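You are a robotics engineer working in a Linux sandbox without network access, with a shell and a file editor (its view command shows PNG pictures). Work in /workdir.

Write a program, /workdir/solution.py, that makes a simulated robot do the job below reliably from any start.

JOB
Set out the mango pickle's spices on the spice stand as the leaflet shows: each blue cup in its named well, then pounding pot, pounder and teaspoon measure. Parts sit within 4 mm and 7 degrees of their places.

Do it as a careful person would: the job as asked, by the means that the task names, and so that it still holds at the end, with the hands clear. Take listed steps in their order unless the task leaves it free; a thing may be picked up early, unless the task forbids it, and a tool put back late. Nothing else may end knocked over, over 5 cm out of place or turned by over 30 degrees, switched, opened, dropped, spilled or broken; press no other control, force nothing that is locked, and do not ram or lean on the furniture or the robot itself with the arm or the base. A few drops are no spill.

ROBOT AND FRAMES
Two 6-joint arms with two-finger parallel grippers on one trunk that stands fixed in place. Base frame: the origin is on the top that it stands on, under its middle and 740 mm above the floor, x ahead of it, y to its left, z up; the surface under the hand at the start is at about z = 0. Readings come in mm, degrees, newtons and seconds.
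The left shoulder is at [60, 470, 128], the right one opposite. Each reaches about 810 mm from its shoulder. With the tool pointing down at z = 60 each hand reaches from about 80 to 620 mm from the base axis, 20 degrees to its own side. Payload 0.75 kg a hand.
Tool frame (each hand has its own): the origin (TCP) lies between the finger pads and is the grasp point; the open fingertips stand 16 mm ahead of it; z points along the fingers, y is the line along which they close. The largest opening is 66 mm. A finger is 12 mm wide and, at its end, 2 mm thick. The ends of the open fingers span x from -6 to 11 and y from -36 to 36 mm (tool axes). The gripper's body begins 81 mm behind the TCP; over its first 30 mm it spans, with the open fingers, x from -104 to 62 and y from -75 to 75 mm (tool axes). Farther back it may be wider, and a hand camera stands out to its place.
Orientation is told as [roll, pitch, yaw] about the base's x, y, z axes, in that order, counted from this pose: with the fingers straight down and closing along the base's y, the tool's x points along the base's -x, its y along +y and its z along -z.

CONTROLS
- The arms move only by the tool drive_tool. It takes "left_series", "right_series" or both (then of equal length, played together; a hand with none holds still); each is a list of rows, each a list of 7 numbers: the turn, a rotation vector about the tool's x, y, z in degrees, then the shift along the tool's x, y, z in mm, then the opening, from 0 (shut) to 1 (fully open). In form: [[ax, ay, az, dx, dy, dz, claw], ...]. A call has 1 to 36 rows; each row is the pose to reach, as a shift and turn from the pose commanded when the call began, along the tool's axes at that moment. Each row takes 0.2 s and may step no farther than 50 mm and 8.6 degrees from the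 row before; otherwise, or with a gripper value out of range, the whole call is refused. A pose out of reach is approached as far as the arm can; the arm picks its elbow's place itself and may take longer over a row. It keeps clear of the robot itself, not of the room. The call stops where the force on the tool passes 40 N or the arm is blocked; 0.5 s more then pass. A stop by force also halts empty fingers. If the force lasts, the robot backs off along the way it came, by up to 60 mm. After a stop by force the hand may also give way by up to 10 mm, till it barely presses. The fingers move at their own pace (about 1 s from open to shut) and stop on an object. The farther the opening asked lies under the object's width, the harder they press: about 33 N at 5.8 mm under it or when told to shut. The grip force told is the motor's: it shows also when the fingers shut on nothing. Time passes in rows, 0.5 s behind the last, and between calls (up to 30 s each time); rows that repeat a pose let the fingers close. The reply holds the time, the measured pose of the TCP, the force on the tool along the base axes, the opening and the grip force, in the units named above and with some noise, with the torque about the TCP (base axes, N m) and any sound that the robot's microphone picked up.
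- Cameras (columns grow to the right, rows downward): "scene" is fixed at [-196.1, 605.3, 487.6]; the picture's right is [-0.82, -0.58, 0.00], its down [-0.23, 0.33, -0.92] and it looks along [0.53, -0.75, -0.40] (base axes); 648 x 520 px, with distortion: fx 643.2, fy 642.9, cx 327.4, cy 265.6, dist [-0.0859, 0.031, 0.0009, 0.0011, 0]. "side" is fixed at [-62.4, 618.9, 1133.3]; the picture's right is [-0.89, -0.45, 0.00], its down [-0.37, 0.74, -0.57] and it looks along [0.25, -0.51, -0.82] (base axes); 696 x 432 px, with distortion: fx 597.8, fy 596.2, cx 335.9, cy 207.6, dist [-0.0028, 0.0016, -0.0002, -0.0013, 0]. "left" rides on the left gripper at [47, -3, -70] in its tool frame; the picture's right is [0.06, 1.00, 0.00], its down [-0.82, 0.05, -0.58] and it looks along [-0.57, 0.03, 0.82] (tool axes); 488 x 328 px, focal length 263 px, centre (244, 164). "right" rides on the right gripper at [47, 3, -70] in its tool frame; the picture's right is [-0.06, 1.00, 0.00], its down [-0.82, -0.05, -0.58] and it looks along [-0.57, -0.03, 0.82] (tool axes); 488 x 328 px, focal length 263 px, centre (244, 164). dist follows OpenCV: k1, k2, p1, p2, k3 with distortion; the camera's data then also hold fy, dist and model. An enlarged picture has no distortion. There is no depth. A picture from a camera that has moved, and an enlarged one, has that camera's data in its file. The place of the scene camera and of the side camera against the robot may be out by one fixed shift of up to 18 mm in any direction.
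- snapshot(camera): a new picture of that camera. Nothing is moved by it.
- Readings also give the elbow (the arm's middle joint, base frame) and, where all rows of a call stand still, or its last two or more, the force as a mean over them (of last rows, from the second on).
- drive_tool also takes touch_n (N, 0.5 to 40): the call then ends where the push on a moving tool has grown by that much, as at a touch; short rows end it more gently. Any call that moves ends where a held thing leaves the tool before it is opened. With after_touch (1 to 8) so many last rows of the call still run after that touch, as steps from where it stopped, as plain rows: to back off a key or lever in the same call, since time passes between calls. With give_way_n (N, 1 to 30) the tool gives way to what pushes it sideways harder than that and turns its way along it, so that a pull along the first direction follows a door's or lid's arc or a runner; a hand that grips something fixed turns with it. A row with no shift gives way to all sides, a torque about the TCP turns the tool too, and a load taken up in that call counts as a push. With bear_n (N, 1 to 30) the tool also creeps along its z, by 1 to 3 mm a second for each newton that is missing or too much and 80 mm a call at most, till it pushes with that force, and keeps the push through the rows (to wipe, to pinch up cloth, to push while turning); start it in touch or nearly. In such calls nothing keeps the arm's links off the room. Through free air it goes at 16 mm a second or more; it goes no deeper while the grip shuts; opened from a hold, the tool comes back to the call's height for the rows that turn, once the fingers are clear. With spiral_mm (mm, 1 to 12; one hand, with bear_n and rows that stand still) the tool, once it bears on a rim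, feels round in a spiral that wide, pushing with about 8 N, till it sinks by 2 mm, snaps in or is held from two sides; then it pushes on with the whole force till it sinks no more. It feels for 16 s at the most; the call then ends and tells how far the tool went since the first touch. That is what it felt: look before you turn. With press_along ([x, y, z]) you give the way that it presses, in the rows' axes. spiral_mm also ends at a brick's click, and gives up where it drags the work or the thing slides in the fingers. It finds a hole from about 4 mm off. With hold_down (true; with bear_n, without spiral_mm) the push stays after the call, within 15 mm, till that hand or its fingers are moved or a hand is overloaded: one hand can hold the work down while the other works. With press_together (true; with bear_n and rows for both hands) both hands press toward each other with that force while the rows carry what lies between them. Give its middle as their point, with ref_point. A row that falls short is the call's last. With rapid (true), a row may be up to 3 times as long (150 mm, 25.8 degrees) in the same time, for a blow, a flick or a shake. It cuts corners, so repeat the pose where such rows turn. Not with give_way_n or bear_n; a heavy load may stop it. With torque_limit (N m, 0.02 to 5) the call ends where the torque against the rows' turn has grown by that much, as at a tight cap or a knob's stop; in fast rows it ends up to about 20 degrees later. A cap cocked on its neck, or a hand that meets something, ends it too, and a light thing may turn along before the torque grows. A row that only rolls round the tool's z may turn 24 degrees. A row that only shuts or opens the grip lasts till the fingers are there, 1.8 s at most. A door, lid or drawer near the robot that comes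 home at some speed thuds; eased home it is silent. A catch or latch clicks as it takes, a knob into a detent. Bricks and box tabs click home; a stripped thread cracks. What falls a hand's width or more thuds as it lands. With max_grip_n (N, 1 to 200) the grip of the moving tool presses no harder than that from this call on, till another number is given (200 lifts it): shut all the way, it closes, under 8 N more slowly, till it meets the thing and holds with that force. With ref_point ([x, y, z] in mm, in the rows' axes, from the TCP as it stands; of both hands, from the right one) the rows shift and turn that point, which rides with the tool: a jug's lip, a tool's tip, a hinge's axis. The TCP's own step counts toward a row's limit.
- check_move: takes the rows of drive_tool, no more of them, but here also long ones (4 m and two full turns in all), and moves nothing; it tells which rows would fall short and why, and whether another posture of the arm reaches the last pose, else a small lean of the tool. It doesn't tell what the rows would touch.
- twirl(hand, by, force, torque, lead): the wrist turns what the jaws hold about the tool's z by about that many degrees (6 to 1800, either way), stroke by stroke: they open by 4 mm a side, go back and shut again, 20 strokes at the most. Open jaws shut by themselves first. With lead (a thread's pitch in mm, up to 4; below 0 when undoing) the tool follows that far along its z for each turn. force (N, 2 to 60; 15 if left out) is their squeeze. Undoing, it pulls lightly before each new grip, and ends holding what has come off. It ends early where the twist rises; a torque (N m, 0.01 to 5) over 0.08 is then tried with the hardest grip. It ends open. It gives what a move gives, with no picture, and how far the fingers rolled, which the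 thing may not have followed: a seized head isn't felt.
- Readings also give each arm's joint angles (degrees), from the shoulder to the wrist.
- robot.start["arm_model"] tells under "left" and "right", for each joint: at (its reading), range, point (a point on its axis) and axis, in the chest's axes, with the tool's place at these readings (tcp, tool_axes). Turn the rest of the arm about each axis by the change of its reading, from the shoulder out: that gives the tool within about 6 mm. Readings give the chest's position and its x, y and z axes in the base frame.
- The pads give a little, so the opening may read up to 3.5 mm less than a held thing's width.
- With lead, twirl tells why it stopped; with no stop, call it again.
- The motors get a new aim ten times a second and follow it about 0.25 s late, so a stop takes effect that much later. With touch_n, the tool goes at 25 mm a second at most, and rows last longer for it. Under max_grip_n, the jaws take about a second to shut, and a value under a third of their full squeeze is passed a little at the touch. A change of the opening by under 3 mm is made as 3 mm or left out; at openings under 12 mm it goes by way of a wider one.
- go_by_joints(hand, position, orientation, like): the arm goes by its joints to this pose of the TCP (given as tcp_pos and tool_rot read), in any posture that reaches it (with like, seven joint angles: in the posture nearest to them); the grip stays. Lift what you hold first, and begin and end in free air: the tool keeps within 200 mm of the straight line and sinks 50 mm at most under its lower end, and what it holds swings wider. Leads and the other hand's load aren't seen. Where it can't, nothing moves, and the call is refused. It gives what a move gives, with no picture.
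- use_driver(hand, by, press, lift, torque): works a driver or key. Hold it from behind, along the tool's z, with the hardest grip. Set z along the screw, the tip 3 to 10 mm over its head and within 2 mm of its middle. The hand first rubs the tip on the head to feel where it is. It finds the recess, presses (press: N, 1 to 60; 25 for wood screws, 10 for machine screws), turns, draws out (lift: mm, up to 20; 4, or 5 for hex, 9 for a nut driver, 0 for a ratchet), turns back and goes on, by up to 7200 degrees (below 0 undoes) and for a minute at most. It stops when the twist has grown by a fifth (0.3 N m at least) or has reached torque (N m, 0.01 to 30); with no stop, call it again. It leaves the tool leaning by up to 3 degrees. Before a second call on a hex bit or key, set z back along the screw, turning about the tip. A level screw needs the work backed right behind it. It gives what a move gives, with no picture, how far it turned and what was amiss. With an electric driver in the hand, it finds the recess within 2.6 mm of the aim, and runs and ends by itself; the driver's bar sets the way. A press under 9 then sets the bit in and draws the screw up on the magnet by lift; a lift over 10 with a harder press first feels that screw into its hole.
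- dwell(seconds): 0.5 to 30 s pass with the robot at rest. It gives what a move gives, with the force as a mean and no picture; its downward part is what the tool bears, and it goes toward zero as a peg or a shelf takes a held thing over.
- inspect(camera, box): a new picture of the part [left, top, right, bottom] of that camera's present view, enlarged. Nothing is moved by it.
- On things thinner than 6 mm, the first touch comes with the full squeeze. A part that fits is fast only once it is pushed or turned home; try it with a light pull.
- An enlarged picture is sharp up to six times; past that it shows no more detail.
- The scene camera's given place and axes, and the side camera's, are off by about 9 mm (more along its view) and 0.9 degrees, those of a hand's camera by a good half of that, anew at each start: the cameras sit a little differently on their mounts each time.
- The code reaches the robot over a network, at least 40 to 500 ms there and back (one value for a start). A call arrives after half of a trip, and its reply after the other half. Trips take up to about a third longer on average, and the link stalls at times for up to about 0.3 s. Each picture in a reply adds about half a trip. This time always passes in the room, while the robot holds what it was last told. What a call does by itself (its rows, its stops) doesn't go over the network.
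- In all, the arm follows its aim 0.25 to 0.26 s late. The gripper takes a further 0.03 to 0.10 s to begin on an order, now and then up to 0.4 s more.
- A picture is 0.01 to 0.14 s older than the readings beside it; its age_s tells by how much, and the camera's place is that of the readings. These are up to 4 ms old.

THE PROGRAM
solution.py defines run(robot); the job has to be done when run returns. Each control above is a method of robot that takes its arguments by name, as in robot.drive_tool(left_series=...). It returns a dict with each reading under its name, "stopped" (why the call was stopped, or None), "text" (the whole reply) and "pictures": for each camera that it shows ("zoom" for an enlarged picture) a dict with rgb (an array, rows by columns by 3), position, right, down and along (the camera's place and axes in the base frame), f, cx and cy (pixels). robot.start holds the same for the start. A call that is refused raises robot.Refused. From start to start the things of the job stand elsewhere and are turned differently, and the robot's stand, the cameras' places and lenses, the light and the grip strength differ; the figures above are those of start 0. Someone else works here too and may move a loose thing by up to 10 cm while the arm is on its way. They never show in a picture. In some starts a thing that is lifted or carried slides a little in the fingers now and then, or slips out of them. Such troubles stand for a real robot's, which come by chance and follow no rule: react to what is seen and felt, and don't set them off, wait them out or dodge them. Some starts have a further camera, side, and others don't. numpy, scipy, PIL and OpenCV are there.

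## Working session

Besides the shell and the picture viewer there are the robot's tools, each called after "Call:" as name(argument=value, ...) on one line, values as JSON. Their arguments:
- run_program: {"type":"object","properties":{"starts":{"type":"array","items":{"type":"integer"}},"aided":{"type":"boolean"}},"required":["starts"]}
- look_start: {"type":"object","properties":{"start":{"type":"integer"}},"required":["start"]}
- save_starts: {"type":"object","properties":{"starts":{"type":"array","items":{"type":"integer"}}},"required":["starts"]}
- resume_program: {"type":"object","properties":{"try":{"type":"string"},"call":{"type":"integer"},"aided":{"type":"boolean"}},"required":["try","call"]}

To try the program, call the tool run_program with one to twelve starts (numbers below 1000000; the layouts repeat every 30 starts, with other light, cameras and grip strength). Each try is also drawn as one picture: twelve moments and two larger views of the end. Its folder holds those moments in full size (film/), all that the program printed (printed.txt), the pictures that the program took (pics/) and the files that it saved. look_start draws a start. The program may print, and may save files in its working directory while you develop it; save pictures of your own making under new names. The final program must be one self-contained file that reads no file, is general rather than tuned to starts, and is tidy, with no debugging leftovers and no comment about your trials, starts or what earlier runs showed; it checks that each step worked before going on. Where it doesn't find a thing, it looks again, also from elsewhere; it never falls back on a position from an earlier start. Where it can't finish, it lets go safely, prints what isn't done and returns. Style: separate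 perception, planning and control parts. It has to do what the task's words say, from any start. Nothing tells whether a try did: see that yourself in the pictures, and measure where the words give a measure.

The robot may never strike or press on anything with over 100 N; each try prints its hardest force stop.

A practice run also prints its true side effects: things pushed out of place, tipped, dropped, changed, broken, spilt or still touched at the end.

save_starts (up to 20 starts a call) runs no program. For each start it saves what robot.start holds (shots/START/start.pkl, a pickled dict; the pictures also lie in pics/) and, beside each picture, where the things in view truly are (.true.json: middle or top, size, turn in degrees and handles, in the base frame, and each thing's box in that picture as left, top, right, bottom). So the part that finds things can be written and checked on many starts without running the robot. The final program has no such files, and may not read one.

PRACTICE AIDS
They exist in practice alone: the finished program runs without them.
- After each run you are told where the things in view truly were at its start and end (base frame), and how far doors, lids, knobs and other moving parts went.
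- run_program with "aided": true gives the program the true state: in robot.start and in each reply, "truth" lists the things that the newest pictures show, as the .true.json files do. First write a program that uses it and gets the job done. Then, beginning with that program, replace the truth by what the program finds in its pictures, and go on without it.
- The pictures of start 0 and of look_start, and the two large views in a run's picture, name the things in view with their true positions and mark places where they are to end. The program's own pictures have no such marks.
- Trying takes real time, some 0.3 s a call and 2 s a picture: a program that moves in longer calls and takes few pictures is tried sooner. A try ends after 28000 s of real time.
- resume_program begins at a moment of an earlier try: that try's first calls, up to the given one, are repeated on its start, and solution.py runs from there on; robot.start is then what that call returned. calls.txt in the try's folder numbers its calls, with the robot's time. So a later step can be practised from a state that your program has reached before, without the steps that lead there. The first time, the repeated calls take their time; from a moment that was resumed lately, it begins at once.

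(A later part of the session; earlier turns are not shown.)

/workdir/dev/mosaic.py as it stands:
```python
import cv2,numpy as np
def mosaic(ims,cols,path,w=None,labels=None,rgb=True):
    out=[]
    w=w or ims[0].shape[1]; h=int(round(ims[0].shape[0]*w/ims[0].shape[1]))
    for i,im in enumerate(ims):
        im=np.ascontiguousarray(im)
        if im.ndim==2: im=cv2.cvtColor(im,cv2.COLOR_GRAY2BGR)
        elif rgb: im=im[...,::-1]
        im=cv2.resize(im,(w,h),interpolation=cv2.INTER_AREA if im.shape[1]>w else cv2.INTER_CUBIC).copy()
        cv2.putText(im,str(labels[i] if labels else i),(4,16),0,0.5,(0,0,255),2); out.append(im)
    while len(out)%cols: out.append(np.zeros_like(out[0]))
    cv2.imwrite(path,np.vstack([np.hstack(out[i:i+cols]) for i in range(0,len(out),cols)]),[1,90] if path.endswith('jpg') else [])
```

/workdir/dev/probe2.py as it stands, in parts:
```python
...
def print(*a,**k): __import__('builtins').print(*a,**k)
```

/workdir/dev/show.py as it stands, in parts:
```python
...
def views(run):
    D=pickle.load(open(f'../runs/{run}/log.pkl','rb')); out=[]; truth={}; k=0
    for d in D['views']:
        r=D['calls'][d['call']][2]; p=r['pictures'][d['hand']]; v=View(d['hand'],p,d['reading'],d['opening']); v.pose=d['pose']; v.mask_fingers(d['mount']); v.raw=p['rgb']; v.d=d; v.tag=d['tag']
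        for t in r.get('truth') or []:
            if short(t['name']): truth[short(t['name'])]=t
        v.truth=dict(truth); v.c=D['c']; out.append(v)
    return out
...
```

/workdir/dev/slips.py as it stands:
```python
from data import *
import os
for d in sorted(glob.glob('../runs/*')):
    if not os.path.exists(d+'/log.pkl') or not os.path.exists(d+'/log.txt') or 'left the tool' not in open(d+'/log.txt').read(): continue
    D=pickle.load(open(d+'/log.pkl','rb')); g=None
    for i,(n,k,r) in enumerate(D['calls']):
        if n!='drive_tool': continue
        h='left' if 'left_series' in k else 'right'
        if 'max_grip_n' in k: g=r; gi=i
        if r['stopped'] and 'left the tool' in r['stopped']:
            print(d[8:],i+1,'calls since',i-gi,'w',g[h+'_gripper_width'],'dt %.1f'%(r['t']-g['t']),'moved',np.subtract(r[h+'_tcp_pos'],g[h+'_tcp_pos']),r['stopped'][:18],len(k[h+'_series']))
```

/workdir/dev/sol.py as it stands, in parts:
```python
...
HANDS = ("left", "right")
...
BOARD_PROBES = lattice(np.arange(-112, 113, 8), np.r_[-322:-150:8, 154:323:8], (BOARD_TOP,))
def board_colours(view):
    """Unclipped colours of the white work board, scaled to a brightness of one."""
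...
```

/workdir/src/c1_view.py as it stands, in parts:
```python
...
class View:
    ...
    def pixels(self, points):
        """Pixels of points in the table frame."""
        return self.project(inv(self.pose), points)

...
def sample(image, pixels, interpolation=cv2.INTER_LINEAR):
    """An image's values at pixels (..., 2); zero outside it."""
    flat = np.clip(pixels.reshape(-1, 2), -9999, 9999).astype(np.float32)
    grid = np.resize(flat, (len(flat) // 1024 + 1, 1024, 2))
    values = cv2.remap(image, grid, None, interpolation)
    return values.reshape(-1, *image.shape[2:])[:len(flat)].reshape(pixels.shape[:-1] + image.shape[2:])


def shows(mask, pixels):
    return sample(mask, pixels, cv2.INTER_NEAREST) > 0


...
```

```bash
cd /workdir; cut -c1-170 runs/025_start432/log.txt; for d in runs/025_*; do echo $d $(grep -E '^ pick|^==' $d/log.txt | awk '{if($1=="==")printf "|%s", substr($2,1,3); else printf "*"}'); done; grep -h -i "setback\|STOP" runs/025_*/log.txt | cut -c1-120 | sort | uniq -c
```

```text
  0 c6 r find_stand reg 245/0.86 n2 w65.9 
  1 c8 r calibrate  reg 264/0.85 n2 w65.9 
  2 c10 r calibrate  reg 263/0.81 n2 w65.9 
  3 c12 r calibrate  reg 267/0.82 n3 w65.9 
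  4 c14 r prepare    reg 163/0.86 n5 w65.9 
  5 c16 r prepare    reg 40/0.71 n6 w65.9 
  6 c19 l calibrate  reg 256/0.89 n5 w65.9 
  7 c21 l calibrate  reg 266/0.86 n5 w65.9 
  8 c23 l calibrate  reg 257/0.85 n5 w65.9 
  9 c25 l prepare    reg 168/0.93 n5 w65.9 
 10 c27 l prepare    reg 38/0.66 n5 w65.9 
== turmeric
 11 c29 l search     reg 8/0.83 n6 w65.9 - [-86.5 -262.1 9.7] yaw -41.5 lean 0.0 lab 11.5
 12 c32 r search     reg 8/0.87 n7 w65.9 - [-86.5 -262.1 9.7] yaw -41.5 lean 0.0 lab 11.5
 13 c35 l search     reg 203/0.82 n7 w65.9 - [-86.5 -262.1 9.7] yaw -41.5 lean 0.0 lab 11.5
 14 c38 r search     reg 0/0.00 n7 w65.9 - [-86.5 -262.1 9.7] yaw -41.5 lean 0.0 lab 11.5
 15 c41 r search     reg 14/0.69 n7 w65.9 - [-86.5 -262.1 9.7] yaw -41.5 lean 0.0 lab 11.5
 16 c43 r search     reg 119/0.83 n7 w65.9 - [-86.5 -262.1 9.7] yaw -41.5 lean 0.0 lab 11.5
 17 c46 l search     reg 47/0.92 n7 w65.9 - [-86.5 -262.1 9.7] yaw -41.5 lean 0.0 lab 11.5
 18 c49 r search     reg 0/0.00 n7 w65.9 S [-88.4 -263.6 8.4] yaw -44.5 lean 0.0 lab 7.5
 19 c51 r search     reg 264/0.81 n7 w65.9 - [-88.4 -263.6 8.4] yaw -44.5 lean 0.0 lab 7.5
 20 c54 l search     reg 40/0.89 n7 w65.9 - [-88.4 -263.6 8.4] yaw -44.5 lean 0.0 lab 7.5
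 21 c57 r search     reg 42/0.93 n7 w65.9 - [-88.4 -263.6 8.4] yaw -44.5 lean 0.0 lab 7.5
 22 c59 r search     reg 201/0.90 n7 w65.9 - [-88.4 -263.6 8.4] yaw -44.5 lean 0.0 lab 7.5
 23 c62 l search     reg 17/0.97 n7 w65.9 - [-88.4 -263.6 8.4] yaw -44.5 lean 0.0 lab 7.5
 24 c64 l search     reg 291/0.81 n7 w65.9 - [-88.4 -263.6 8.4] yaw -44.5 lean 0.0 lab 7.5
 25 c67 r search     reg 201/0.86 n7 w65.9 - [-88.4 -263.6 8.4] yaw -44.5 lean 0.0 lab 7.5
 26 c69 r search     reg 86/0.97 n7 w65.9 S [-88.9 -263.2 11.1] yaw -45.0 lean 0.0 lab 7.0
 27 c72 l search     reg 0/0.00 n7 w65.9 - [-88.9 -263.2 11.1] yaw -45.0 lean 0.0 lab 7.0
 28 c75 r search     reg 0/0.00 n7 w65.9 S [-85.9 -263.8 10.8] yaw -45.0 lean 0.0 lab 7.0
 29 c78 l search     reg 0/0.00 n7 w65.9 - [-85.9 -263.8 10.8] yaw -45.0 lean 0.0 lab 7.0
 30 c81 r search     reg 0/0.00 n7 w65.9 - [-85.9 -263.8 10.8] yaw -45.0 lean 0.0 lab 7.0
 31 c84 l search     reg 232/0.82 n7 w65.9 - [-85.9 -263.8 10.8] yaw -45.0 lean 0.0 lab 7.0
 32 c87 r search     reg 7/0.81 n7 w65.9 S [-87.1 -263.7 8.5] yaw -46.5 lean 0.0 lab 1.5
 33 c90 l search     reg 200/0.87 n7 w65.9 - [-87.1 -263.7 8.5] yaw -46.5 lean 0.0 lab 1.5
 34 c92 l search     reg 198/0.82 n7 w65.9 - [-87.1 -263.7 8.5] yaw -46.5 lean 0.0 lab 1.5
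 35 c95 r search     reg 12/0.92 n7 w65.9 - [-87.1 -263.7 8.5] yaw -46.5 lean 0.0 lab 1.5
 36 c97 r search     reg 233/0.87 n7 w65.9 - [-87.1 -263.7 8.5] yaw -46.5 lean 0.0 lab 1.5
 37 c100 r search     reg 24/0.74 n8 w65.9 - [-87.1 -263.7 8.5] yaw -46.5 lean 0.0 lab 1.5
 38 c102 r search     reg 29/0.77 n8 w65.9 S [-87.8 -264.1 7.6] yaw -46.5 lean 0.0 lab 1.5
 39 c104 r search     reg 195/0.82 n8 w65.9 - [-87.8 -264.1 7.6] yaw -46.5 lean 0.0 lab 1.5
 40 c107 l search     reg 0/0.00 n8 w65.9 - [-87.8 -264.1 7.6] yaw -46.5 lean 0.0 lab 1.5
 41 c110 r search     reg 238/0.74 n8 w65.9 - [-87.8 -264.1 7.6] yaw -46.5 lean 0.0 lab 1.5
 42 c112 r search     reg 236/0.84 n8 w65.9 - [-87.8 -264.1 7.6] yaw -46.5 lean 0.0 lab 1.5
 43 c115 l search     reg 23/0.96 n8 w65.9 - [-87.8 -264.1 7.6] yaw -46.5 lean 0.0 lab 1.5
 44 c118 r search     reg 12/0.74 n8 w65.9 S [-87.5 -264.3 7.8] yaw -46.5 lean 0.0 lab 1.5
 45 c120 r search     reg 258/0.81 n8 w65.9 - [-87.5 -264.3 7.8] yaw -46.5 lean 0.0 lab 1.5
 46 c123 l search     reg 12/0.79 n8 w65.9 - [-87.5 -264.3 7.8] yaw -46.5 lean 0.0 lab 1.5
 47 c126 r search     reg 13/0.77 n8 w65.9 - [-87.5 -264.3 7.8] yaw -46.5 lean 0.0 lab 1.5
 48 c128 r search     reg 236/0.86 n8 w65.9 - [-87.5 -264.3 7.8] yaw -46.5 lean 0.0 lab 1.5
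 49 c130 r hover      reg 0/0.00 n8 w65.9 S [-87.4 -265.0 7.8] yaw -46.5 lean 0.0 lab 1.5
 pick right turmeric tool [-26.5 -20.0 -0.0]
 50 c136 r pick       reg 0/0.00 n8 w65.9 S [-87.3 -265.4 7.8] yaw -46.5 lean 0.0 lab 0.5
 51 c138 r pick       reg 0/0.00 n8 w65.9 S [-86.7 -265.8 7.6] yaw -46.5 lean 0.0 lab 0.5
 held 49.4 15.7
 put [-22.0 95.5 30.0] tool [20.0 -20.0 0.0]
   STOP 143 stopped in row 10 (right hand): the held thing left the tool; the commanded pose is now the measured one
Setback: the right arm stopped: stopped in row 10 (right hand): the held thing left the tool; the commanded pose is now the measured one.
 52 c149 r locate     reg 30/0.70 n7 w65.9 
 53 c152 l search     reg 40/0.76 n7 w65.9 
 54 c155 r search     reg 22/0.78 n7 w65.9 
 55 c158 l search     reg 237/0.84 n7 w65.9 
 56 c160 l search     reg 25/0.93 n7 w65.9 
 57 c163 l search     reg 43/0.74 n7 w65.9 
 58 c166 r search     reg 245/0.86 n7 w65.9 
 59 c169 l search     reg 47/0.92 n7 w65.9 
 60 c172 r search     reg 0/0.00 n7 w65.9 
 61 c174 r search     reg 264/0.83 n7 w65.9 
 62 c177 l search     reg 39/0.98 n7 w65.9 
 63 c180 r search     reg 41/0.93 n7 w65.9 
 64 c182 r search     reg 204/0.88 n7 w65.9 
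 65 c185 l search     reg 18/1.00 n7 w65.9 
 66 c187 l search     reg 291/0.80 n7 w65.9 
 67 c190 r search     reg 205/0.84 n7 w65.9 
 68 c192 r search     reg 88/0.95 n8 w65.9 
 69 c195 l search     reg 0/0.00 n8 w65.9 
 70 c198 r search     reg 0/0.00 n8 w65.9 
 71 c201 l search     reg 0/0.00 n8 w65.9 
 72 c204 r search     reg 0/0.00 n8 w65.9 
 73 c207 l search     reg 218/0.80 n8 w65.9 
 74 c210 r search     reg 6/0.79 n8 w65.9 
 75 c213 l search     reg 199/0.89 n8 w65.9 
 76 c215 l search     reg 278/0.84 n8 w65.9 
 77 c218 r search     reg 8/0.82 n8 w65.9 
 78 c220 r search     reg 234/0.88 n8 w65.9 
 79 c223 r search     reg 23/0.74 n8 w65.9 
 80 c225 r search     reg 29/0.76 n8 w65.9 
 81 c227 r search     reg 198/0.82 n8 w65.9 
 82 c230 l search     reg 0/0.00 n8 w65.9 
 83 c233 r search     reg 239/0.74 n8 w65.9 
 84 c235 r search     reg 236/0.84 n8 w65.9 
 85 c238 l search     reg 23/0.96 n8 w65.9 
 86 c241 r search     reg 18/0.80 n8 w65.9 
 87 c243 r search     reg 259/0.81 n8 w65.9 
 88 c246 l search     reg 13/0.78 n8 w65.9 
 89 c249 r search     reg 13/0.78 n8 w65.9 
 90 c251 r search     reg 226/0.86 n8 w65.9 
Setback: the turmeric was not found.
Not in place: turmeric, chilli, hing, mustard, salt, pot, pounder, spoon.
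runs/025_start405 |tur*|chi*|hin**|mus**|sal***|pot*|pou*|spo*|tur|chi|hin|mus|sal|pot|pou|spo
runs/025_start409 |tur*|chi*|hin*|mus*|sal*|pot*|pou*|spo*|tur|chi|hin|mus|sal|pot|pou|spo
runs/025_start414 |tur**|chi*|hin**|mus**|sal*|pot*|pou*|spo*|tur|chi|hin|mus|sal|pot|pou|spo
runs/025_start415 |tur*|chi*|hin*|mus**|sal*|pot**|pou*|spo*|tur|chi|hin|mus|sal|pot|pou|spo
runs/025_start421 |tur*|chi*|hin**|mus**|sal**|pot*|pou*|spo*|tur|chi|hin|mus|sal|pot|pou|spo
runs/025_start427 |tur*|chi*|hin*|mus*|sal**|pot*|pou*|spo*|tur|chi|hin|mus|sal|pot|pou|spo
runs/025_start432 |tur*
runs/025_start434 |tur*|chi*|hin**|mus***|sal**|pot*|pou*|spo**|tur|chi|hin|mus|sal|pot|pou|spo
runs/025_start437 |tur*|chi**|hin**|mus**|sal****|pot*|pou*|spo**|tur|chi|hin|mus|sal|pot|pou|spo
runs/025_start442 |tur*|chi*|hin*|mus*|sal*|pot*|pou*|spo*|tur|chi|hin|mus|sal|pot|pou|spo|tur|chi|hin|mus|sal|pot|pou|spo
runs/025_start447 |tur*|chi*|hin**|mus**|sal**|pot*|pou*|spo*|tur|chi|hin|mus|sal|pot|pou|spo
runs/025_start448 |tur**|chi*|hin**|mus**|sal***|pot*|pou**|spo*|tur|chi|hin|mus|sal|pot|pou|spo
      1    STOP 143 stopped in row 10 (right hand): the held thing left the tool; the commanded pose is now the measured one
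      1    STOP 193 stopped in row 6 (left hand): the held thing left the tool; the commanded pose is now the measured one
      1    STOP 210 stopped in row 5 (left hand): the held thing left the tool; the commanded pose is now the measured one
      1    STOP 250 stopped in row 8 (left hand): the held thing left the tool; the commanded pose is now the measured one
      1    STOP 252 stopped in row 9 (right hand): the held thing left the tool; the commanded pose is now the measured one
      1    STOP 323 stopped in row 7 (right hand): the held thing left the tool; the commanded pose is now the measured one
      1    STOP 431 stopped in row 6 (right hand): the held thing left the tool; the commanded pose is now the measured one
      1    STOP 446 stopped in row 6 (right hand): the held thing left the tool; the commanded pose is now the measured one
      1    STOP 45 stopped in row 6 (right hand): the held thing left the tool; the commanded pose is now the measured one
      1    STOP 79 stopped in row 16 (right hand): the held thing left the tool; the commanded pose is now the measured one
      1 Setback: it does not go down into its place.
      1 Setback: it has moved.
      1 Setback: it has slid too far in the fingers.
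      1 Setback: the left arm stopped: stopped in row 5 (left hand): the held thing left the tool; the commanded pose is now the
      1 Setback: the left arm stopped: stopped in row 6 (left hand): the held thing left the tool; the commanded pose is now the
      1 Setback: the left arm stopped: stopped in row 8 (left hand): the held thing left the tool; the commanded pose is now the
      1 Setback: the left hand stopped short.
      1 Setback: the right arm stopped: stopped in row 10 (right hand): the held thing left the tool; the commanded pose is now 
      1 Setback: the right arm stopped: stopped in row 16 (right hand): the held thing left the tool; the commanded pose is now 
      3 Setback: the right arm stopped: stopped in row 6 (right hand): the held thing left the tool; the commanded pose is now t
      1 Setback: the right arm stopped: stopped in row 7 (right hand): the held thing left the tool; the commanded pose is now t
      1 Setback: the right arm stopped: stopped in row 9 (right hand): the held thing left the tool; the commanded pose is now t
      1 Setback: the turmeric was not found.
```

```bash
cd /workdir/dev && python show.py 025_start432 51,52,60,68,70,72,74,77,80 2>&1 | tail -3; python slips.py | grep ^025
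```

```text
025_start405 193 calls since 2 w 49.1 dt 3.7 moved [ -2.3 -12.1  70.5] stopped in row 6 ( 17
025_start415 252 calls since 2 w 52.3 dt 4.0 moved [-22.9  70.   78. ] stopped in row 9 ( 20
025_start432 143 calls since 2 w 49.4 dt 4.6 moved [ 11.5 109.9  70.6] stopped in row 10  13
025_start434 210 calls since 2 w 49.0 dt 4.0 moved [ -4.8 -17.2  70.1] stopped in row 5 ( 23
025_start434 431 calls since 2 w 11.4 dt 3.4 moved [-4.7 12.2 84. ] stopped in row 6 ( 21
025_start437 79 calls since 2 w 48.8 dt 5.7 moved [84.8 81.4 63.7] stopped in row 16  19
025_start437 323 calls since 1 w 49.0 dt 2.0 moved [-0.4 -0.7 24.1] stopped in row 7 ( 7
025_start437 446 calls since 2 w 11.2 dt 3.7 moved [-10.   21.3  84.6] stopped in row 6 ( 22
025_start448 45 calls since 2 w 48.5 dt 4.7 moved [21.2 39.5 55.9] stopped in row 6 ( 22
025_start448 250 calls since 2 w 48.9 dt 4.1 moved [  3.8 -55.7  78.3] stopped in row 8 ( 17
```

View /workdir/view/a.jpg

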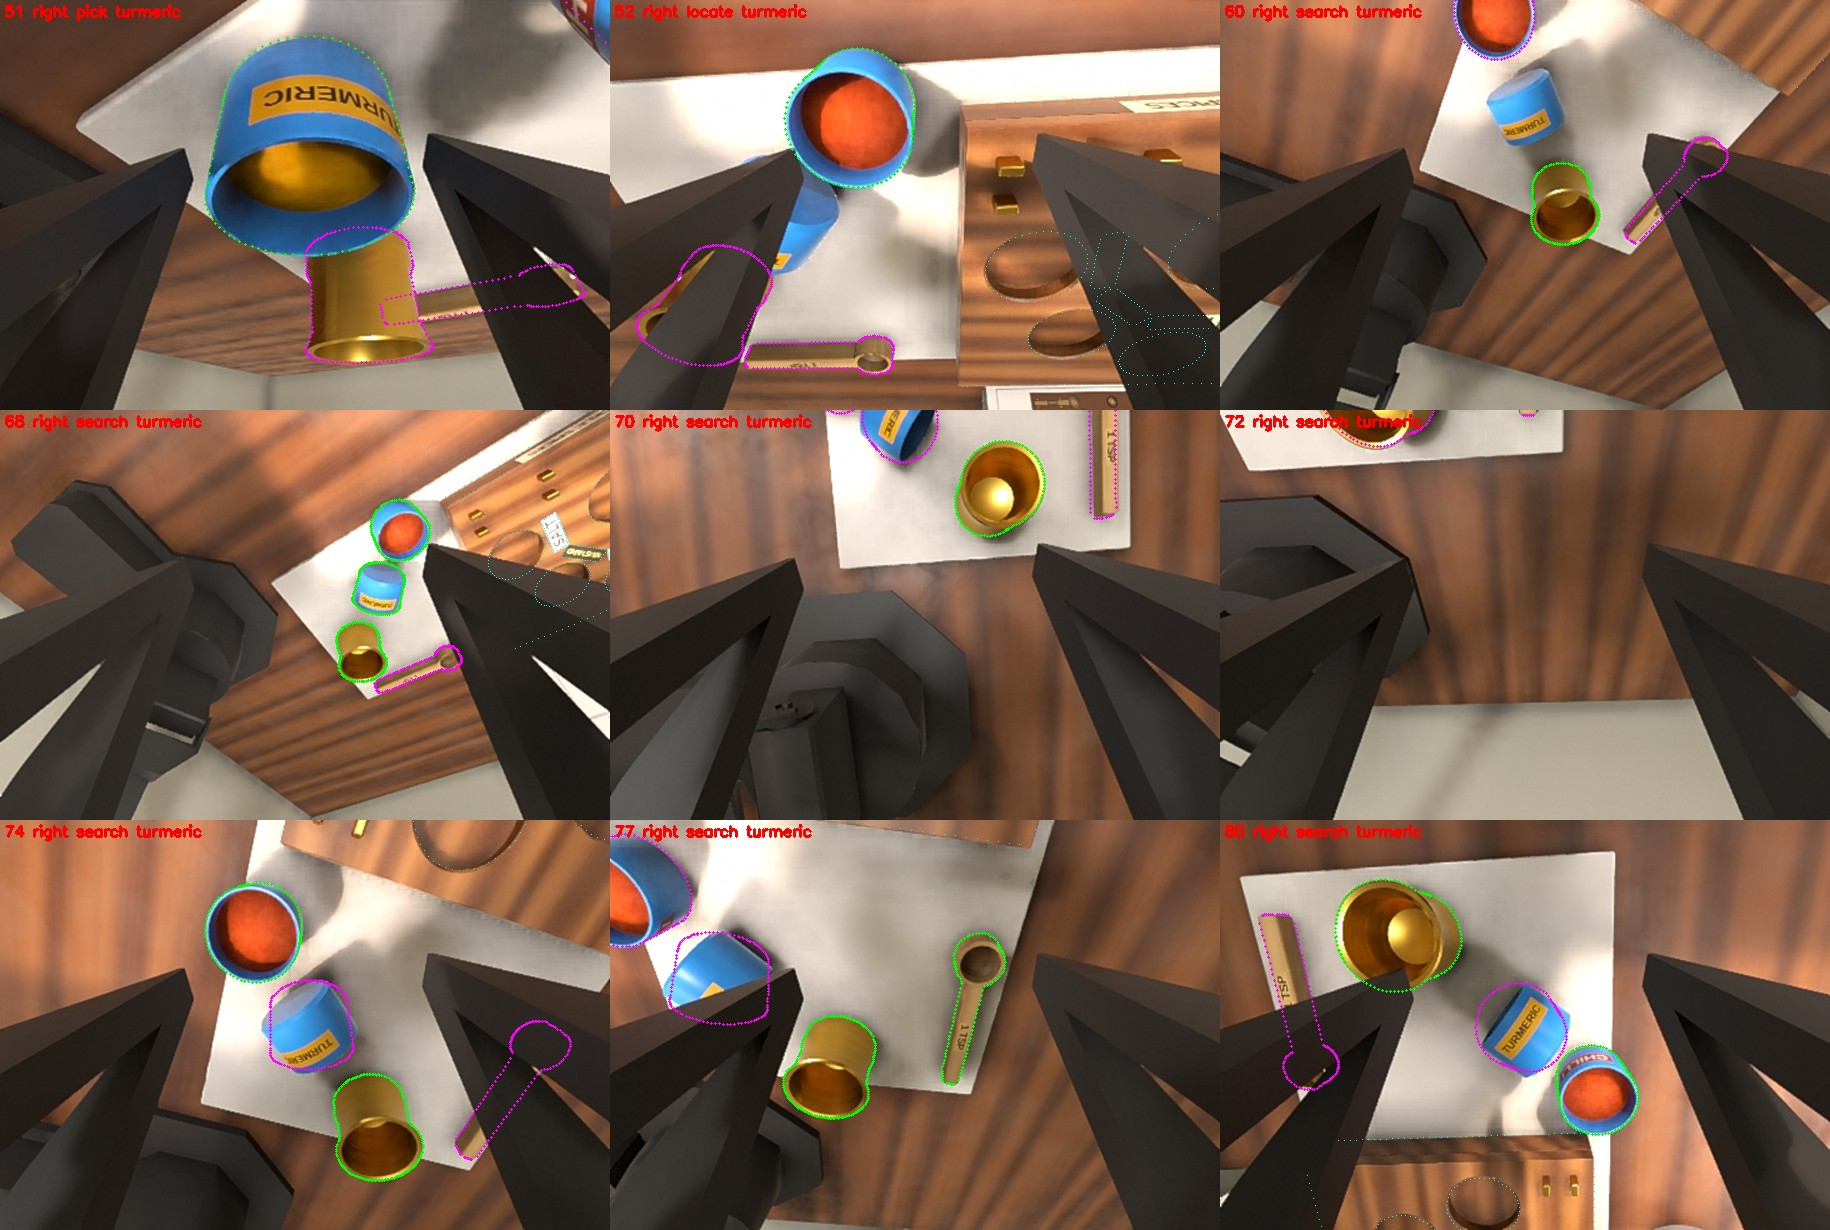

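```bash
cd /workdir/dev && python - <<'E'
from show import *
V=views('025_start432')
for i in list(range(3,14))+[20,23,27,36,37,38,46,47,48]:
    print(i,V[i].hand,[(n[:3],p[:2,3].round().astype(int).tolist(),int(s)) for n,p,g,s in V[i].d['after']])
E
python show.py 025_start432 9,10,11,13,17,20,23,37,46 2>&1 | tail -3
```

```text
3 right [('mus', [42, 200], 1), ('pot', [7, -286], 0), ('sal', [-56, 191], 1)]
4 right [('mus', [42, 200], 0), ('pot', [7, -286], 1), ('sal', [-56, 191], 0), ('tur', [-86, -264], 1), ('spo', [96, -245], 1)]
5 right [('mus', [42, 200], 0), ('pot', [7, -285], 1), ('sal', [-56, 191], 0), ('tur', [-87, -262], 1), ('spo', [97, -245], 1), ('chi', [-104, -180], 1)]
6 left [('mus', [42, 200], 0), ('pot', [7, -285], 0), ('sal', [-56, 191], 0), ('tur', [-87, -262], 0), ('chi', [-104, -180], 0)]
7 left [('mus', [42, 200], 0), ('pot', [7, -285], 0), ('sal', [-56, 191], 0), ('tur', [-87, -262], 0), ('chi', [-104, -180], 0)]
8 left [('mus', [42, 200], 0), ('pot', [7, -285], 0), ('sal', [-56, 191], 0), ('tur', [-87, -262], 0), ('chi', [-103, -178], 1)]
9 left [('mus', [42, 200], 1), ('pot', [7, -285], 0), ('sal', [-56, 191], 0), ('tur', [-87, -262], 0), ('chi', [-103, -178], 0)]
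10 left [('mus', [42, 199], 1), ('pot', [7, -285], 0), ('sal', [-56, 190], 1), ('tur', [-87, -262], 0), ('chi', [-103, -178], 0)]
11 left [('mus', [42, 199], 0), ('pot', [7, -285], 0), ('sal', [-55, 191], 1), ('tur', [-87, -262], 0), ('chi', [-103, -178], 0), ('sal', [-76, 262], 1)]
12 right [('mus', [42, 199], 0), ('pot', [7, -285], 0), ('sal', [-55, 191], 0), ('tur', [-87, -262], 0), ('chi', [-103, -178], 0), ('sal', [-76, 262], 0), ('spo', [98, -245], 1)]
13 left [('mus', [42, 199], 0), ('pot', [7, -285], 0), ('sal', [-55, 191], 0), ('tur', [-87, -262], 0), ('chi', [-103, -178], 0), ('sal', [-77, 263], 1), ('spo', [98, -245], 0)]
20 left [('mus', [43, 201], 1), ('pot', [4, -286], 0), ('sal', [-55, 190], 0), ('tur', [-88, -264], 0), ('chi', [-104, -180], 0), ('hin', [-77, 263], 0), ('spo', [96, -246], 0)]
23 left [('mus', [43, 201], 1), ('pot', [4, -286], 0), ('sal', [-55, 190], 1), ('tur', [-88, -264], 0), ('chi', [-104, -180], 0), ('hin', [-77, 263], 1), ('spo', [96, -246], 0)]
27 left [('mus', [43, 201], 0), ('pot', [11, -288], 0), ('sal', [-55, 190], 0), ('tur', [-89, -263], 0), ('chi', [-104, -180], 0), ('hin', [-77, 263], 1), ('spo', [101, -246], 0)]
36 right [('hin', [42, 201], 0), ('pot', [7, -286], 0), ('sal', [-56, 191], 0), ('tur', [-87, -264], 0), ('chi', [-104, -181], 0), ('sal', [-78, 262], 0), ('spo', [96, -245], 0)]
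37 right [('mus', [42, 201], 1), ('pot', [7, -286], 0), ('sal', [-56, 190], 1), ('tur', [-87, -264], 0), ('chi', [-104, -181], 0), ('hin', [-78, 262], 1), ('spo', [96, -245], 0), ('pou', [42, 289], 1)]
38 right [('mus', [42, 201], 0), ('pot', [6, -287], 1), ('sal', [-56, 190], 0), ('tur', [-88, -264], 1), ('chi', [-105, -181], 1), ('hin', [-78, 262], 0), ('spo', [96, -245], 0), ('pou', [42, 289], 0)]
46 left [('hin', [42, 201], 1), ('pot', [7, -287], 0), ('sal', [-56, 191], 0), ('tur', [-87, -264], 0), ('chi', [-104, -182], 0), ('sal', [-78, 262], 0), ('spo', [96, -245], 0), ('pou', [39, 285], 1)]
47 right [('hin', [42, 201], 0), ('pot', [7, -287], 1), ('sal', [-56, 191], 0), ('tur', [-87, -264], 0), ('chi', [-104, -182], 0), ('sal', [-78, 262], 0), ('spo', [97, -245], 1), ('pou', [39, 285], 0)]
48 right [('hin', [42, 201], 0), ('pot', [7, -287], 0), ('sal', [-56, 191], 0), ('tur', [-87, -264], 0), ('chi', [-104, -182], 0), ('sal', [-78, 262], 0), ('spo', [97, -245], 0), ('pou', [39, 285], 0)]
```

View /workdir/view/a.jpg

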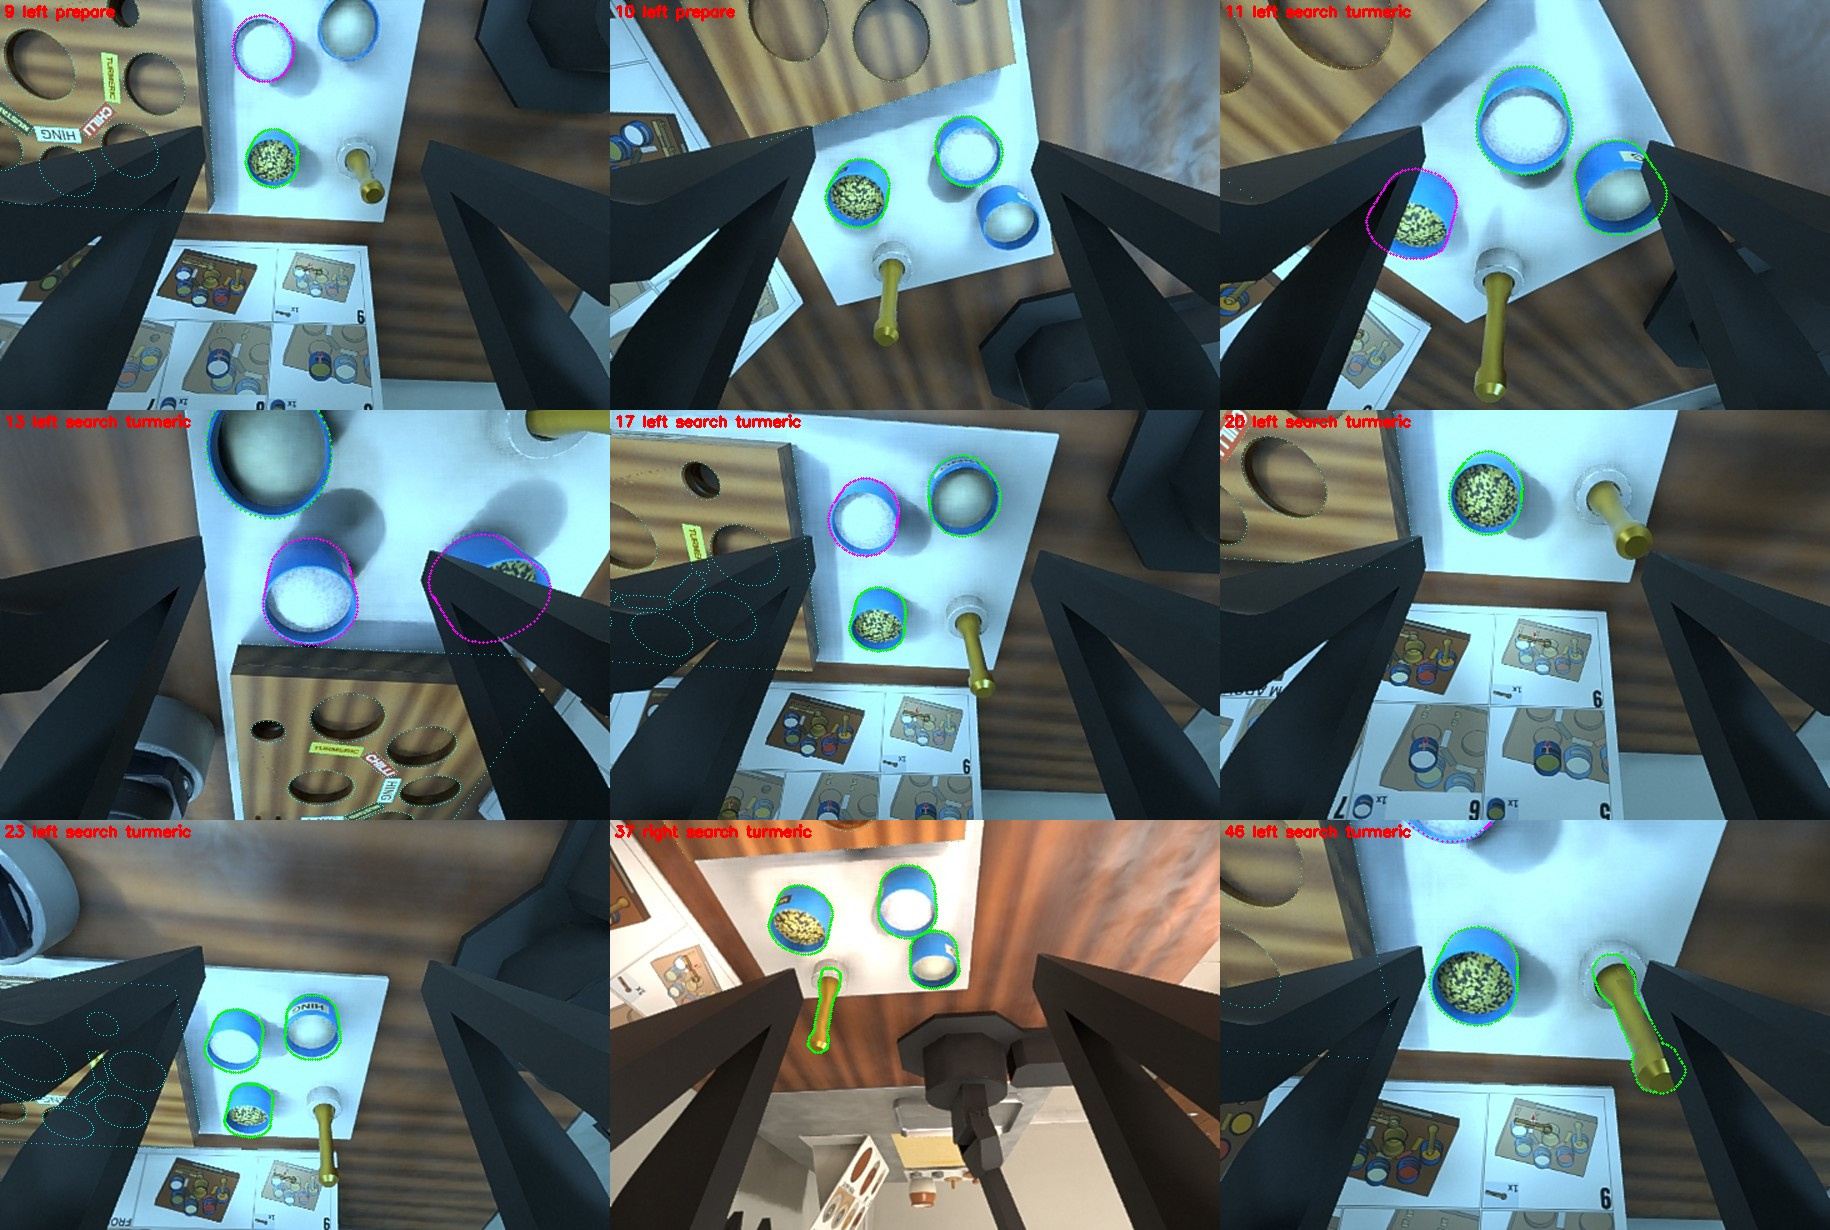

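```bash
cd /workdir/dev && cat data.py | head -40; python - <<'E'
from show import *
import os
for d in sorted(glob.glob('../runs/02[145]_*'))+sorted(glob.glob('../runs/019_*')):
    V=views(d[8:]); out=d[8:]
    for h in HANDS:
        C=[];n=0
        for v in V:
            if v.hand!=h: continue
            px=v.pixels(BOARD_PROBES); c=sample(v.rgb,px)[shows(v.free,px)]; C.append(c); w=v.d['white']; n+=len(board_colours(v))
        C=np.concatenate(C); ok=(C.max(1)<245)&(C.min(1)>60)&(C.min(1)>.5*C.max(1)); c=C[ok]; m=np.median(c/c.mean(1,keepdims=True),0)
        out+=f' | {h[0]} used {np.round(w,2).tolist()} n {n}/{len(C)} wide {np.round(m.astype(float),2).tolist()}'
    print(out)
E
```

```text
from sol import *
import pickle,glob,time,sys
from mosaic import mosaic
np.set_printoptions(linewidth=220,suppress=True,precision=2)
RUNS=['007_start0']+[f'010_start{s}' for s in(1,3,5,7)]+[f'011_start{s}' for s in(2,20,26,44,71,109)]
def short(n):
    r=[k for k in ORDER if k in n.replace('pounding','')]; return r[0] if r else None
def true_pose(t,c):
    n=short(t['name']); return upright((*(np.array(t['centre'][:2])-c),t['foot_top_z'][0]),(t['yaw']+(180 if n=='spoon' else 90))*DEG)
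def load(run):
    D=pickle.load(open(f'../runs/{run}/log.pkl','rb')); alls=[t for _,_,r in [(0,0,D['start'])]+D['calls'] for t in r.get('truth') or []]
    c=np.array([t for t in alls if t['name']=='brass pounder'][0]['centre'][:2])-[40,285]
    truth={}
    for t in alls[::-1]:
        if short(t['name']): truth[short(t['name'])]=true_pose(t,c)
    out=[]
    for d in D['views']:
        r=D['calls'][d['call']][2]; p=r['pictures'][d['hand']]; v=View(d['hand'],p,d['reading'],d['opening']); v.pose=d['pose']; v.mask_fingers(d['mount'])
        for t in r['truth']:
            if short(t['name']): truth[short(t['name'])]=true_pose(t,c)
        v.truth=dict(truth); v.tag=d['tag']; v.raw=p['rgb']; v.ok=d['ok']; out.append(v)
    return out
def dots(im,uv,col,k=1,r=1):
    for u in uv:
        if abs(u).max()<2000: cv2.circle(im,tuple(np.round((u+.5)*k-.5).astype(int)),r,col,-1)
def load_tinted(run):
    V=load(run)
    for h in HANDS:
        w=np.median(np.vstack([board_colours(v) for v in V if v.hand==h]),0)
        for v in V:
            if v.hand==h: tint_view(v,w)
    return V
021_start331 | l used [1.02, 1.02, 0.96] n 8612/13725 wide [1.02, 1.02, 0.96] | r used [1.03, 1.02, 0.95] n 11588/20595 wide [1.03, 1.02, 0.95]
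021_start337 | l used [1.04, 1.01, 0.95] n 7956/11541 wide [1.04, 1.01, 0.95] | r used [1.02, 1.01, 0.97] n 4942/10149 wide [1.03, 1.01, 0.97]
021_start345 | l used [1.03, 1.02, 0.95] n 5959/9166 wide [1.03, 1.02, 0.95] | r used [1.04, 1.02, 0.94] n 4986/11500 wide [1.04, 1.02, 0.94]
021_start346 | l used [1.02, 1.0, 0.98] n 6542/11599 wide [1.02, 1.0, 0.98] | r used [0.99, 1.0, 1.01] n 6564/12960 wide [0.99, 1.0, 1.01]
021_start348 | l used [0.99, 1.01, 1.0] n 5324/11848 wide [0.99, 1.01, 1.0] | r used [0.98, 1.0, 1.02] n 8797/13110 wide [0.98, 1.0, 1.02]
021_start349 | l used [1.07, 1.01, 0.92] n 5242/11375 wide [1.07, 1.01, 0.92] | r used [1.03, 1.02, 0.95] n 7555/11326 wide [1.03, 1.02, 0.95]
021_start354 | l used [1.02, 1.01, 0.96] n 6397/9560 wide [1.02, 1.01, 0.96] | r used [1.11, 0.99, 0.9] n 5724/16923 wide [1.11, 0.99, 0.9]
021_start355 | l used [1.01, 1.01, 0.98] n 9266/18947 wide [1.01, 1.01, 0.98] | r used [1.04, 1.01, 0.95] n 8980/14504 wide [1.04, 1.01, 0.95]
021_start359 | l used [1.02, 1.02, 0.96] n 7734/13521 wide [1.02, 1.02, 0.96] | r used [1.05, 1.03, 0.92] n 8957/15735 wide [1.05, 1.03, 0.92]
024_start360 | l used [1.06, 1.01, 0.93] n 7951/11916 wide [1.06, 1.01, 0.93] | r used [1.03, 1.02, 0.95] n 9813/17197 wide [1.03, 1.02, 0.95]
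024_start362 | l used [1.04, 1.0, 0.96] n 6214/12039 wide [1.04, 1.0, 0.96] | r used [1.01, 1.01, 0.98] n 11603/17901 wide [1.01, 1.01, 0.98]
024_start363 | l used [1.03, 1.0, 0.98] n 11044/15917 wide [1.03, 1.0, 0.98] | r used [1.03, 1.0, 0.96] n 8199/14697 wide [1.03, 1.0, 0.96]
024_start364 | l used [0.98, 1.01, 1.01] n 11736/16019 wide [0.98, 1.01, 1.01] | r used [0.99, 1.01, 1.0] n 8816/15790 wide [0.99, 1.01, 1.0]
024_start365 | l used [1.01, 1.0, 0.98] n 10158/15351 wide [1.02, 1.0, 0.98] | r used [1.0, 0.99, 1.01] n 10116/16394 wide [1.0, 0.99, 1.01]
024_start366 | l used [1.03, 1.0, 0.96] n 5560/15375 wide [1.04, 1.0, 0.95] | r used [1.02, 1.0, 0.97] n 11074/18695 wide [1.02, 1.0, 0.97]
024_start368 | l used [1.04, 1.01, 0.95] n 7510/11531 wide [1.04, 1.01, 0.95] | r used [1.02, 1.01, 0.97] n 11020/18934 wide [1.02, 1.01, 0.97]
024_start369 | l used [1.03, 1.02, 0.95] n 7676/13994 wide [1.04, 1.02, 0.95] | r used [1.03, 1.02, 0.95] n 10675/17648 wide [1.03, 1.02, 0.95]
024_start370 | l used [1.03, 1.0, 0.97] n 7578/12026 wide [1.03, 1.0, 0.97] | r used [1.01, 0.99, 1.0] n 7793/12260 wide [1.01, 0.99, 0.99]
024_start371 | l used [1.02, 1.01, 0.97] n 7768/13682 wide [1.02, 1.01, 0.97] | r used [0.86, 1.04, 1.11] n 4686/13041 wide [0.86, 1.04, 1.1]
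024_start373 | l used [1.03, 1.02, 0.95] n 9354/12817 wide [1.03, 1.02, 0.95] | r used [1.03, 1.02, 0.95] n 6152/10590 wide [1.03, 1.02, 0.95]
024_start385 | l used [1.0, 1.01, 0.99] n 11904/18393 wide [1.0, 1.01, 0.99] | r used [1.01, 1.02, 0.97] n 7293/20895 wide [1.01, 1.02, 0.97]
025_start405 | l used [1.03, 1.0, 0.97] n 11544/17050 wide [1.03, 1.0, 0.97] | r used [1.05, 0.99, 0.96] n 7155/17961 wide [1.05, 0.99, 0.96]
025_start409 | l used [1.0, 1.02, 0.98] n 8821/13710 wide [1.0, 1.02, 0.98] | r used [1.0, 1.01, 0.99] n 6215/11833 wide [1.0, 1.01, 0.98]
025_start414 | l used [1.02, 1.02, 0.96] n 4570/11991 wide [1.02, 1.02, 0.96] | r used [1.06, 1.0, 0.94] n 8048/20050 wide [1.06, 1.0, 0.94]
025_start415 | l used [1.01, 1.0, 0.99] n 9521/17270 wide [1.01, 1.0, 0.99] | r used [1.01, 1.0, 0.99] n 8682/16717 wide [1.01, 1.0, 0.99]
025_start421 | l used [1.04, 1.0, 0.96] n 6961/13615 wide [1.04, 1.0, 0.96] | r used [0.99, 1.0, 1.0] n 12474/20403 wide [0.99, 1.0, 1.0]
025_start427 | l used [0.98, 1.02, 1.0] n 6352/12489 wide [0.98, 1.02, 1.0] | r used [1.06, 1.0, 0.93] n 6053/14826 wide [1.06, 1.0, 0.93]
025_start432 | l used [0.91, 1.1, 0.93] n 1047/17698 wide [0.76, 1.05, 1.19] | r used [1.07, 1.0, 0.93] n 11537/23755 wide [1.07, 1.0, 0.93]
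025_start434 | l used [1.08, 1.01, 0.91] n 7703/15758 wide [1.08, 1.01, 0.9] | r used [1.04, 1.02, 0.94] n 9974/21525 wide [1.04, 1.02, 0.94]
025_start437 | l used [1.06, 1.01, 0.93] n 2714/12824 wide [1.07, 1.01, 0.91] | r used [1.03, 1.02, 0.96] n 17024/24410 wide [1.03, 1.02, 0.96]
025_start442 | l used [1.04, 1.0, 0.96] n 10923/14949 wide [1.04, 1.0, 0.96] | r used [1.01, 1.0, 0.99] n 7832/12227 wide [1.01, 1.0, 0.99]
025_start447 | l used [1.06, 1.0, 0.94] n 7106/12546 wide [1.06, 1.0, 0.94] | r used [1.08, 1.0, 0.92] n 8699/17224 wide [1.08, 1.0, 0.92]
025_start448 | l used [1.07, 1.0, 0.92] n 3343/18329 wide [1.08, 1.0, 0.92] | r used [1.08, 1.01, 0.91] n 7488/21340 wide [1.08, 1.01, 0.91]
019_start307 | l used [1.06, 1.03, 0.91] n 7381/13009 wide [1.06, 1.03, 0.91] | r used [1.06, 1.03, 0.92] n 6789/18346 wide [1.06, 1.03, 0.91]
019_start312 | l used [1.01, 1.02, 0.97] n 5211/11354 wide [1.01, 1.02, 0.97] | r used [1.0, 1.01, 0.99] n 8299/12059 wide [1.0, 1.01, 0.99]
019_start314 | l used [1.01, 1.01, 0.98] n 7107/12965 wide [1.01, 1.01, 0.97] | r used [1.05, 1.01, 0.94] n 8627/16207 wide [1.05, 1.01, 0.94]
019_start315 | l used [1.03, 1.01, 0.96] n 10060/19273 wide [1.03, 1.01, 0.96] | r used [1.0, 1.01, 0.98] n 4532/7994 wide [1.0, 1.01, 0.98]
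019_start316 | l used [1.04, 1.01, 0.95] n 2997/11582 wide [1.05, 1.01, 0.95] | r used [1.02, 1.01, 0.97] n 6487/16269 wide [1.03, 1.01, 0.97]
019_start318 | l used [1.01, 1.02, 0.97] n 7589/11738 wide [1.01, 1.02, 0.97] | r used [1.03, 1.01, 0.96] n 9743/15578 wide [1.03, 1.01, 0.96]
019_start319 | l used [1.02, 1.01, 0.96] n 1279/2409 wide [1.03, 1.01, 0.96] | r used [1.0, 1.0, 1.0] n 8655/13113 wide [1.0, 1.0, 0.99]
019_start321 | l used [1.03, 1.01, 0.96] n 9625/12453 wide [1.03, 1.01, 0.96] | r used [1.02, 1.02, 0.95] n 6600/11655 wide [1.02, 1.02, 0.95]
019_start322 | l used [1.03, 1.02, 0.95] n 7299/10161 wide [1.03, 1.02, 0.95] | r used [1.05, 1.02, 0.93] n 9751/14694 wide [1.05, 1.02, 0.93]
019_start324 | l used [1.03, 1.02, 0.95] n 1050/2957 wide [1.03, 1.02, 0.95] | r used [1.01, 1.02, 0.97] n 3469/6331 wide [1.01, 1.02, 0.97]
019_start328 | l used [1.05, 1.0, 0.95] n 3733/13366 wide [1.06, 1.0, 0.94] | r used [1.02, 1.02, 0.96] n 9766/18575 wide [1.02, 1.02, 0.96]
019_start329 | l used [1.03, 1.01, 0.96] n 10283/17736 wide [1.04, 1.01, 0.96] | r used [1.01, 1.02, 0.98] n 11762/17129 wide [1.01, 1.02, 0.98]
```

```bash
cd /workdir && ls shots | sort -n | tr '\n' ' '; ls shots/0 shots/0/pics; cat start0/pics/000_left.json
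```

```text
0 1 2 3 4 5 6 7 8 9 10 11 12 13 14 15 16 17 18 19 20 21 22 23 24 25 26 27 28 29 shots/0:
pics
start.pkl

shots/0/pics:
000_left.json
000_left.png
000_left.true.json
000_right.json
000_right.png
000_right.true.json
000_scene.json
000_scene.png
000_scene.true.json
000_side.json
000_side.png
000_side.true.json
{"position": [366.1, 310.5, 299.4], "right": [-0.0559, 0.9984, 0.01], "down": [0.8261, 0.0406, 0.562], "along": [0.5607, 0.0398, -0.827], "f": 262.7, "cx": 244.0, "cy": 164.0, "age_s": 0.031}# Notes (development only)
```

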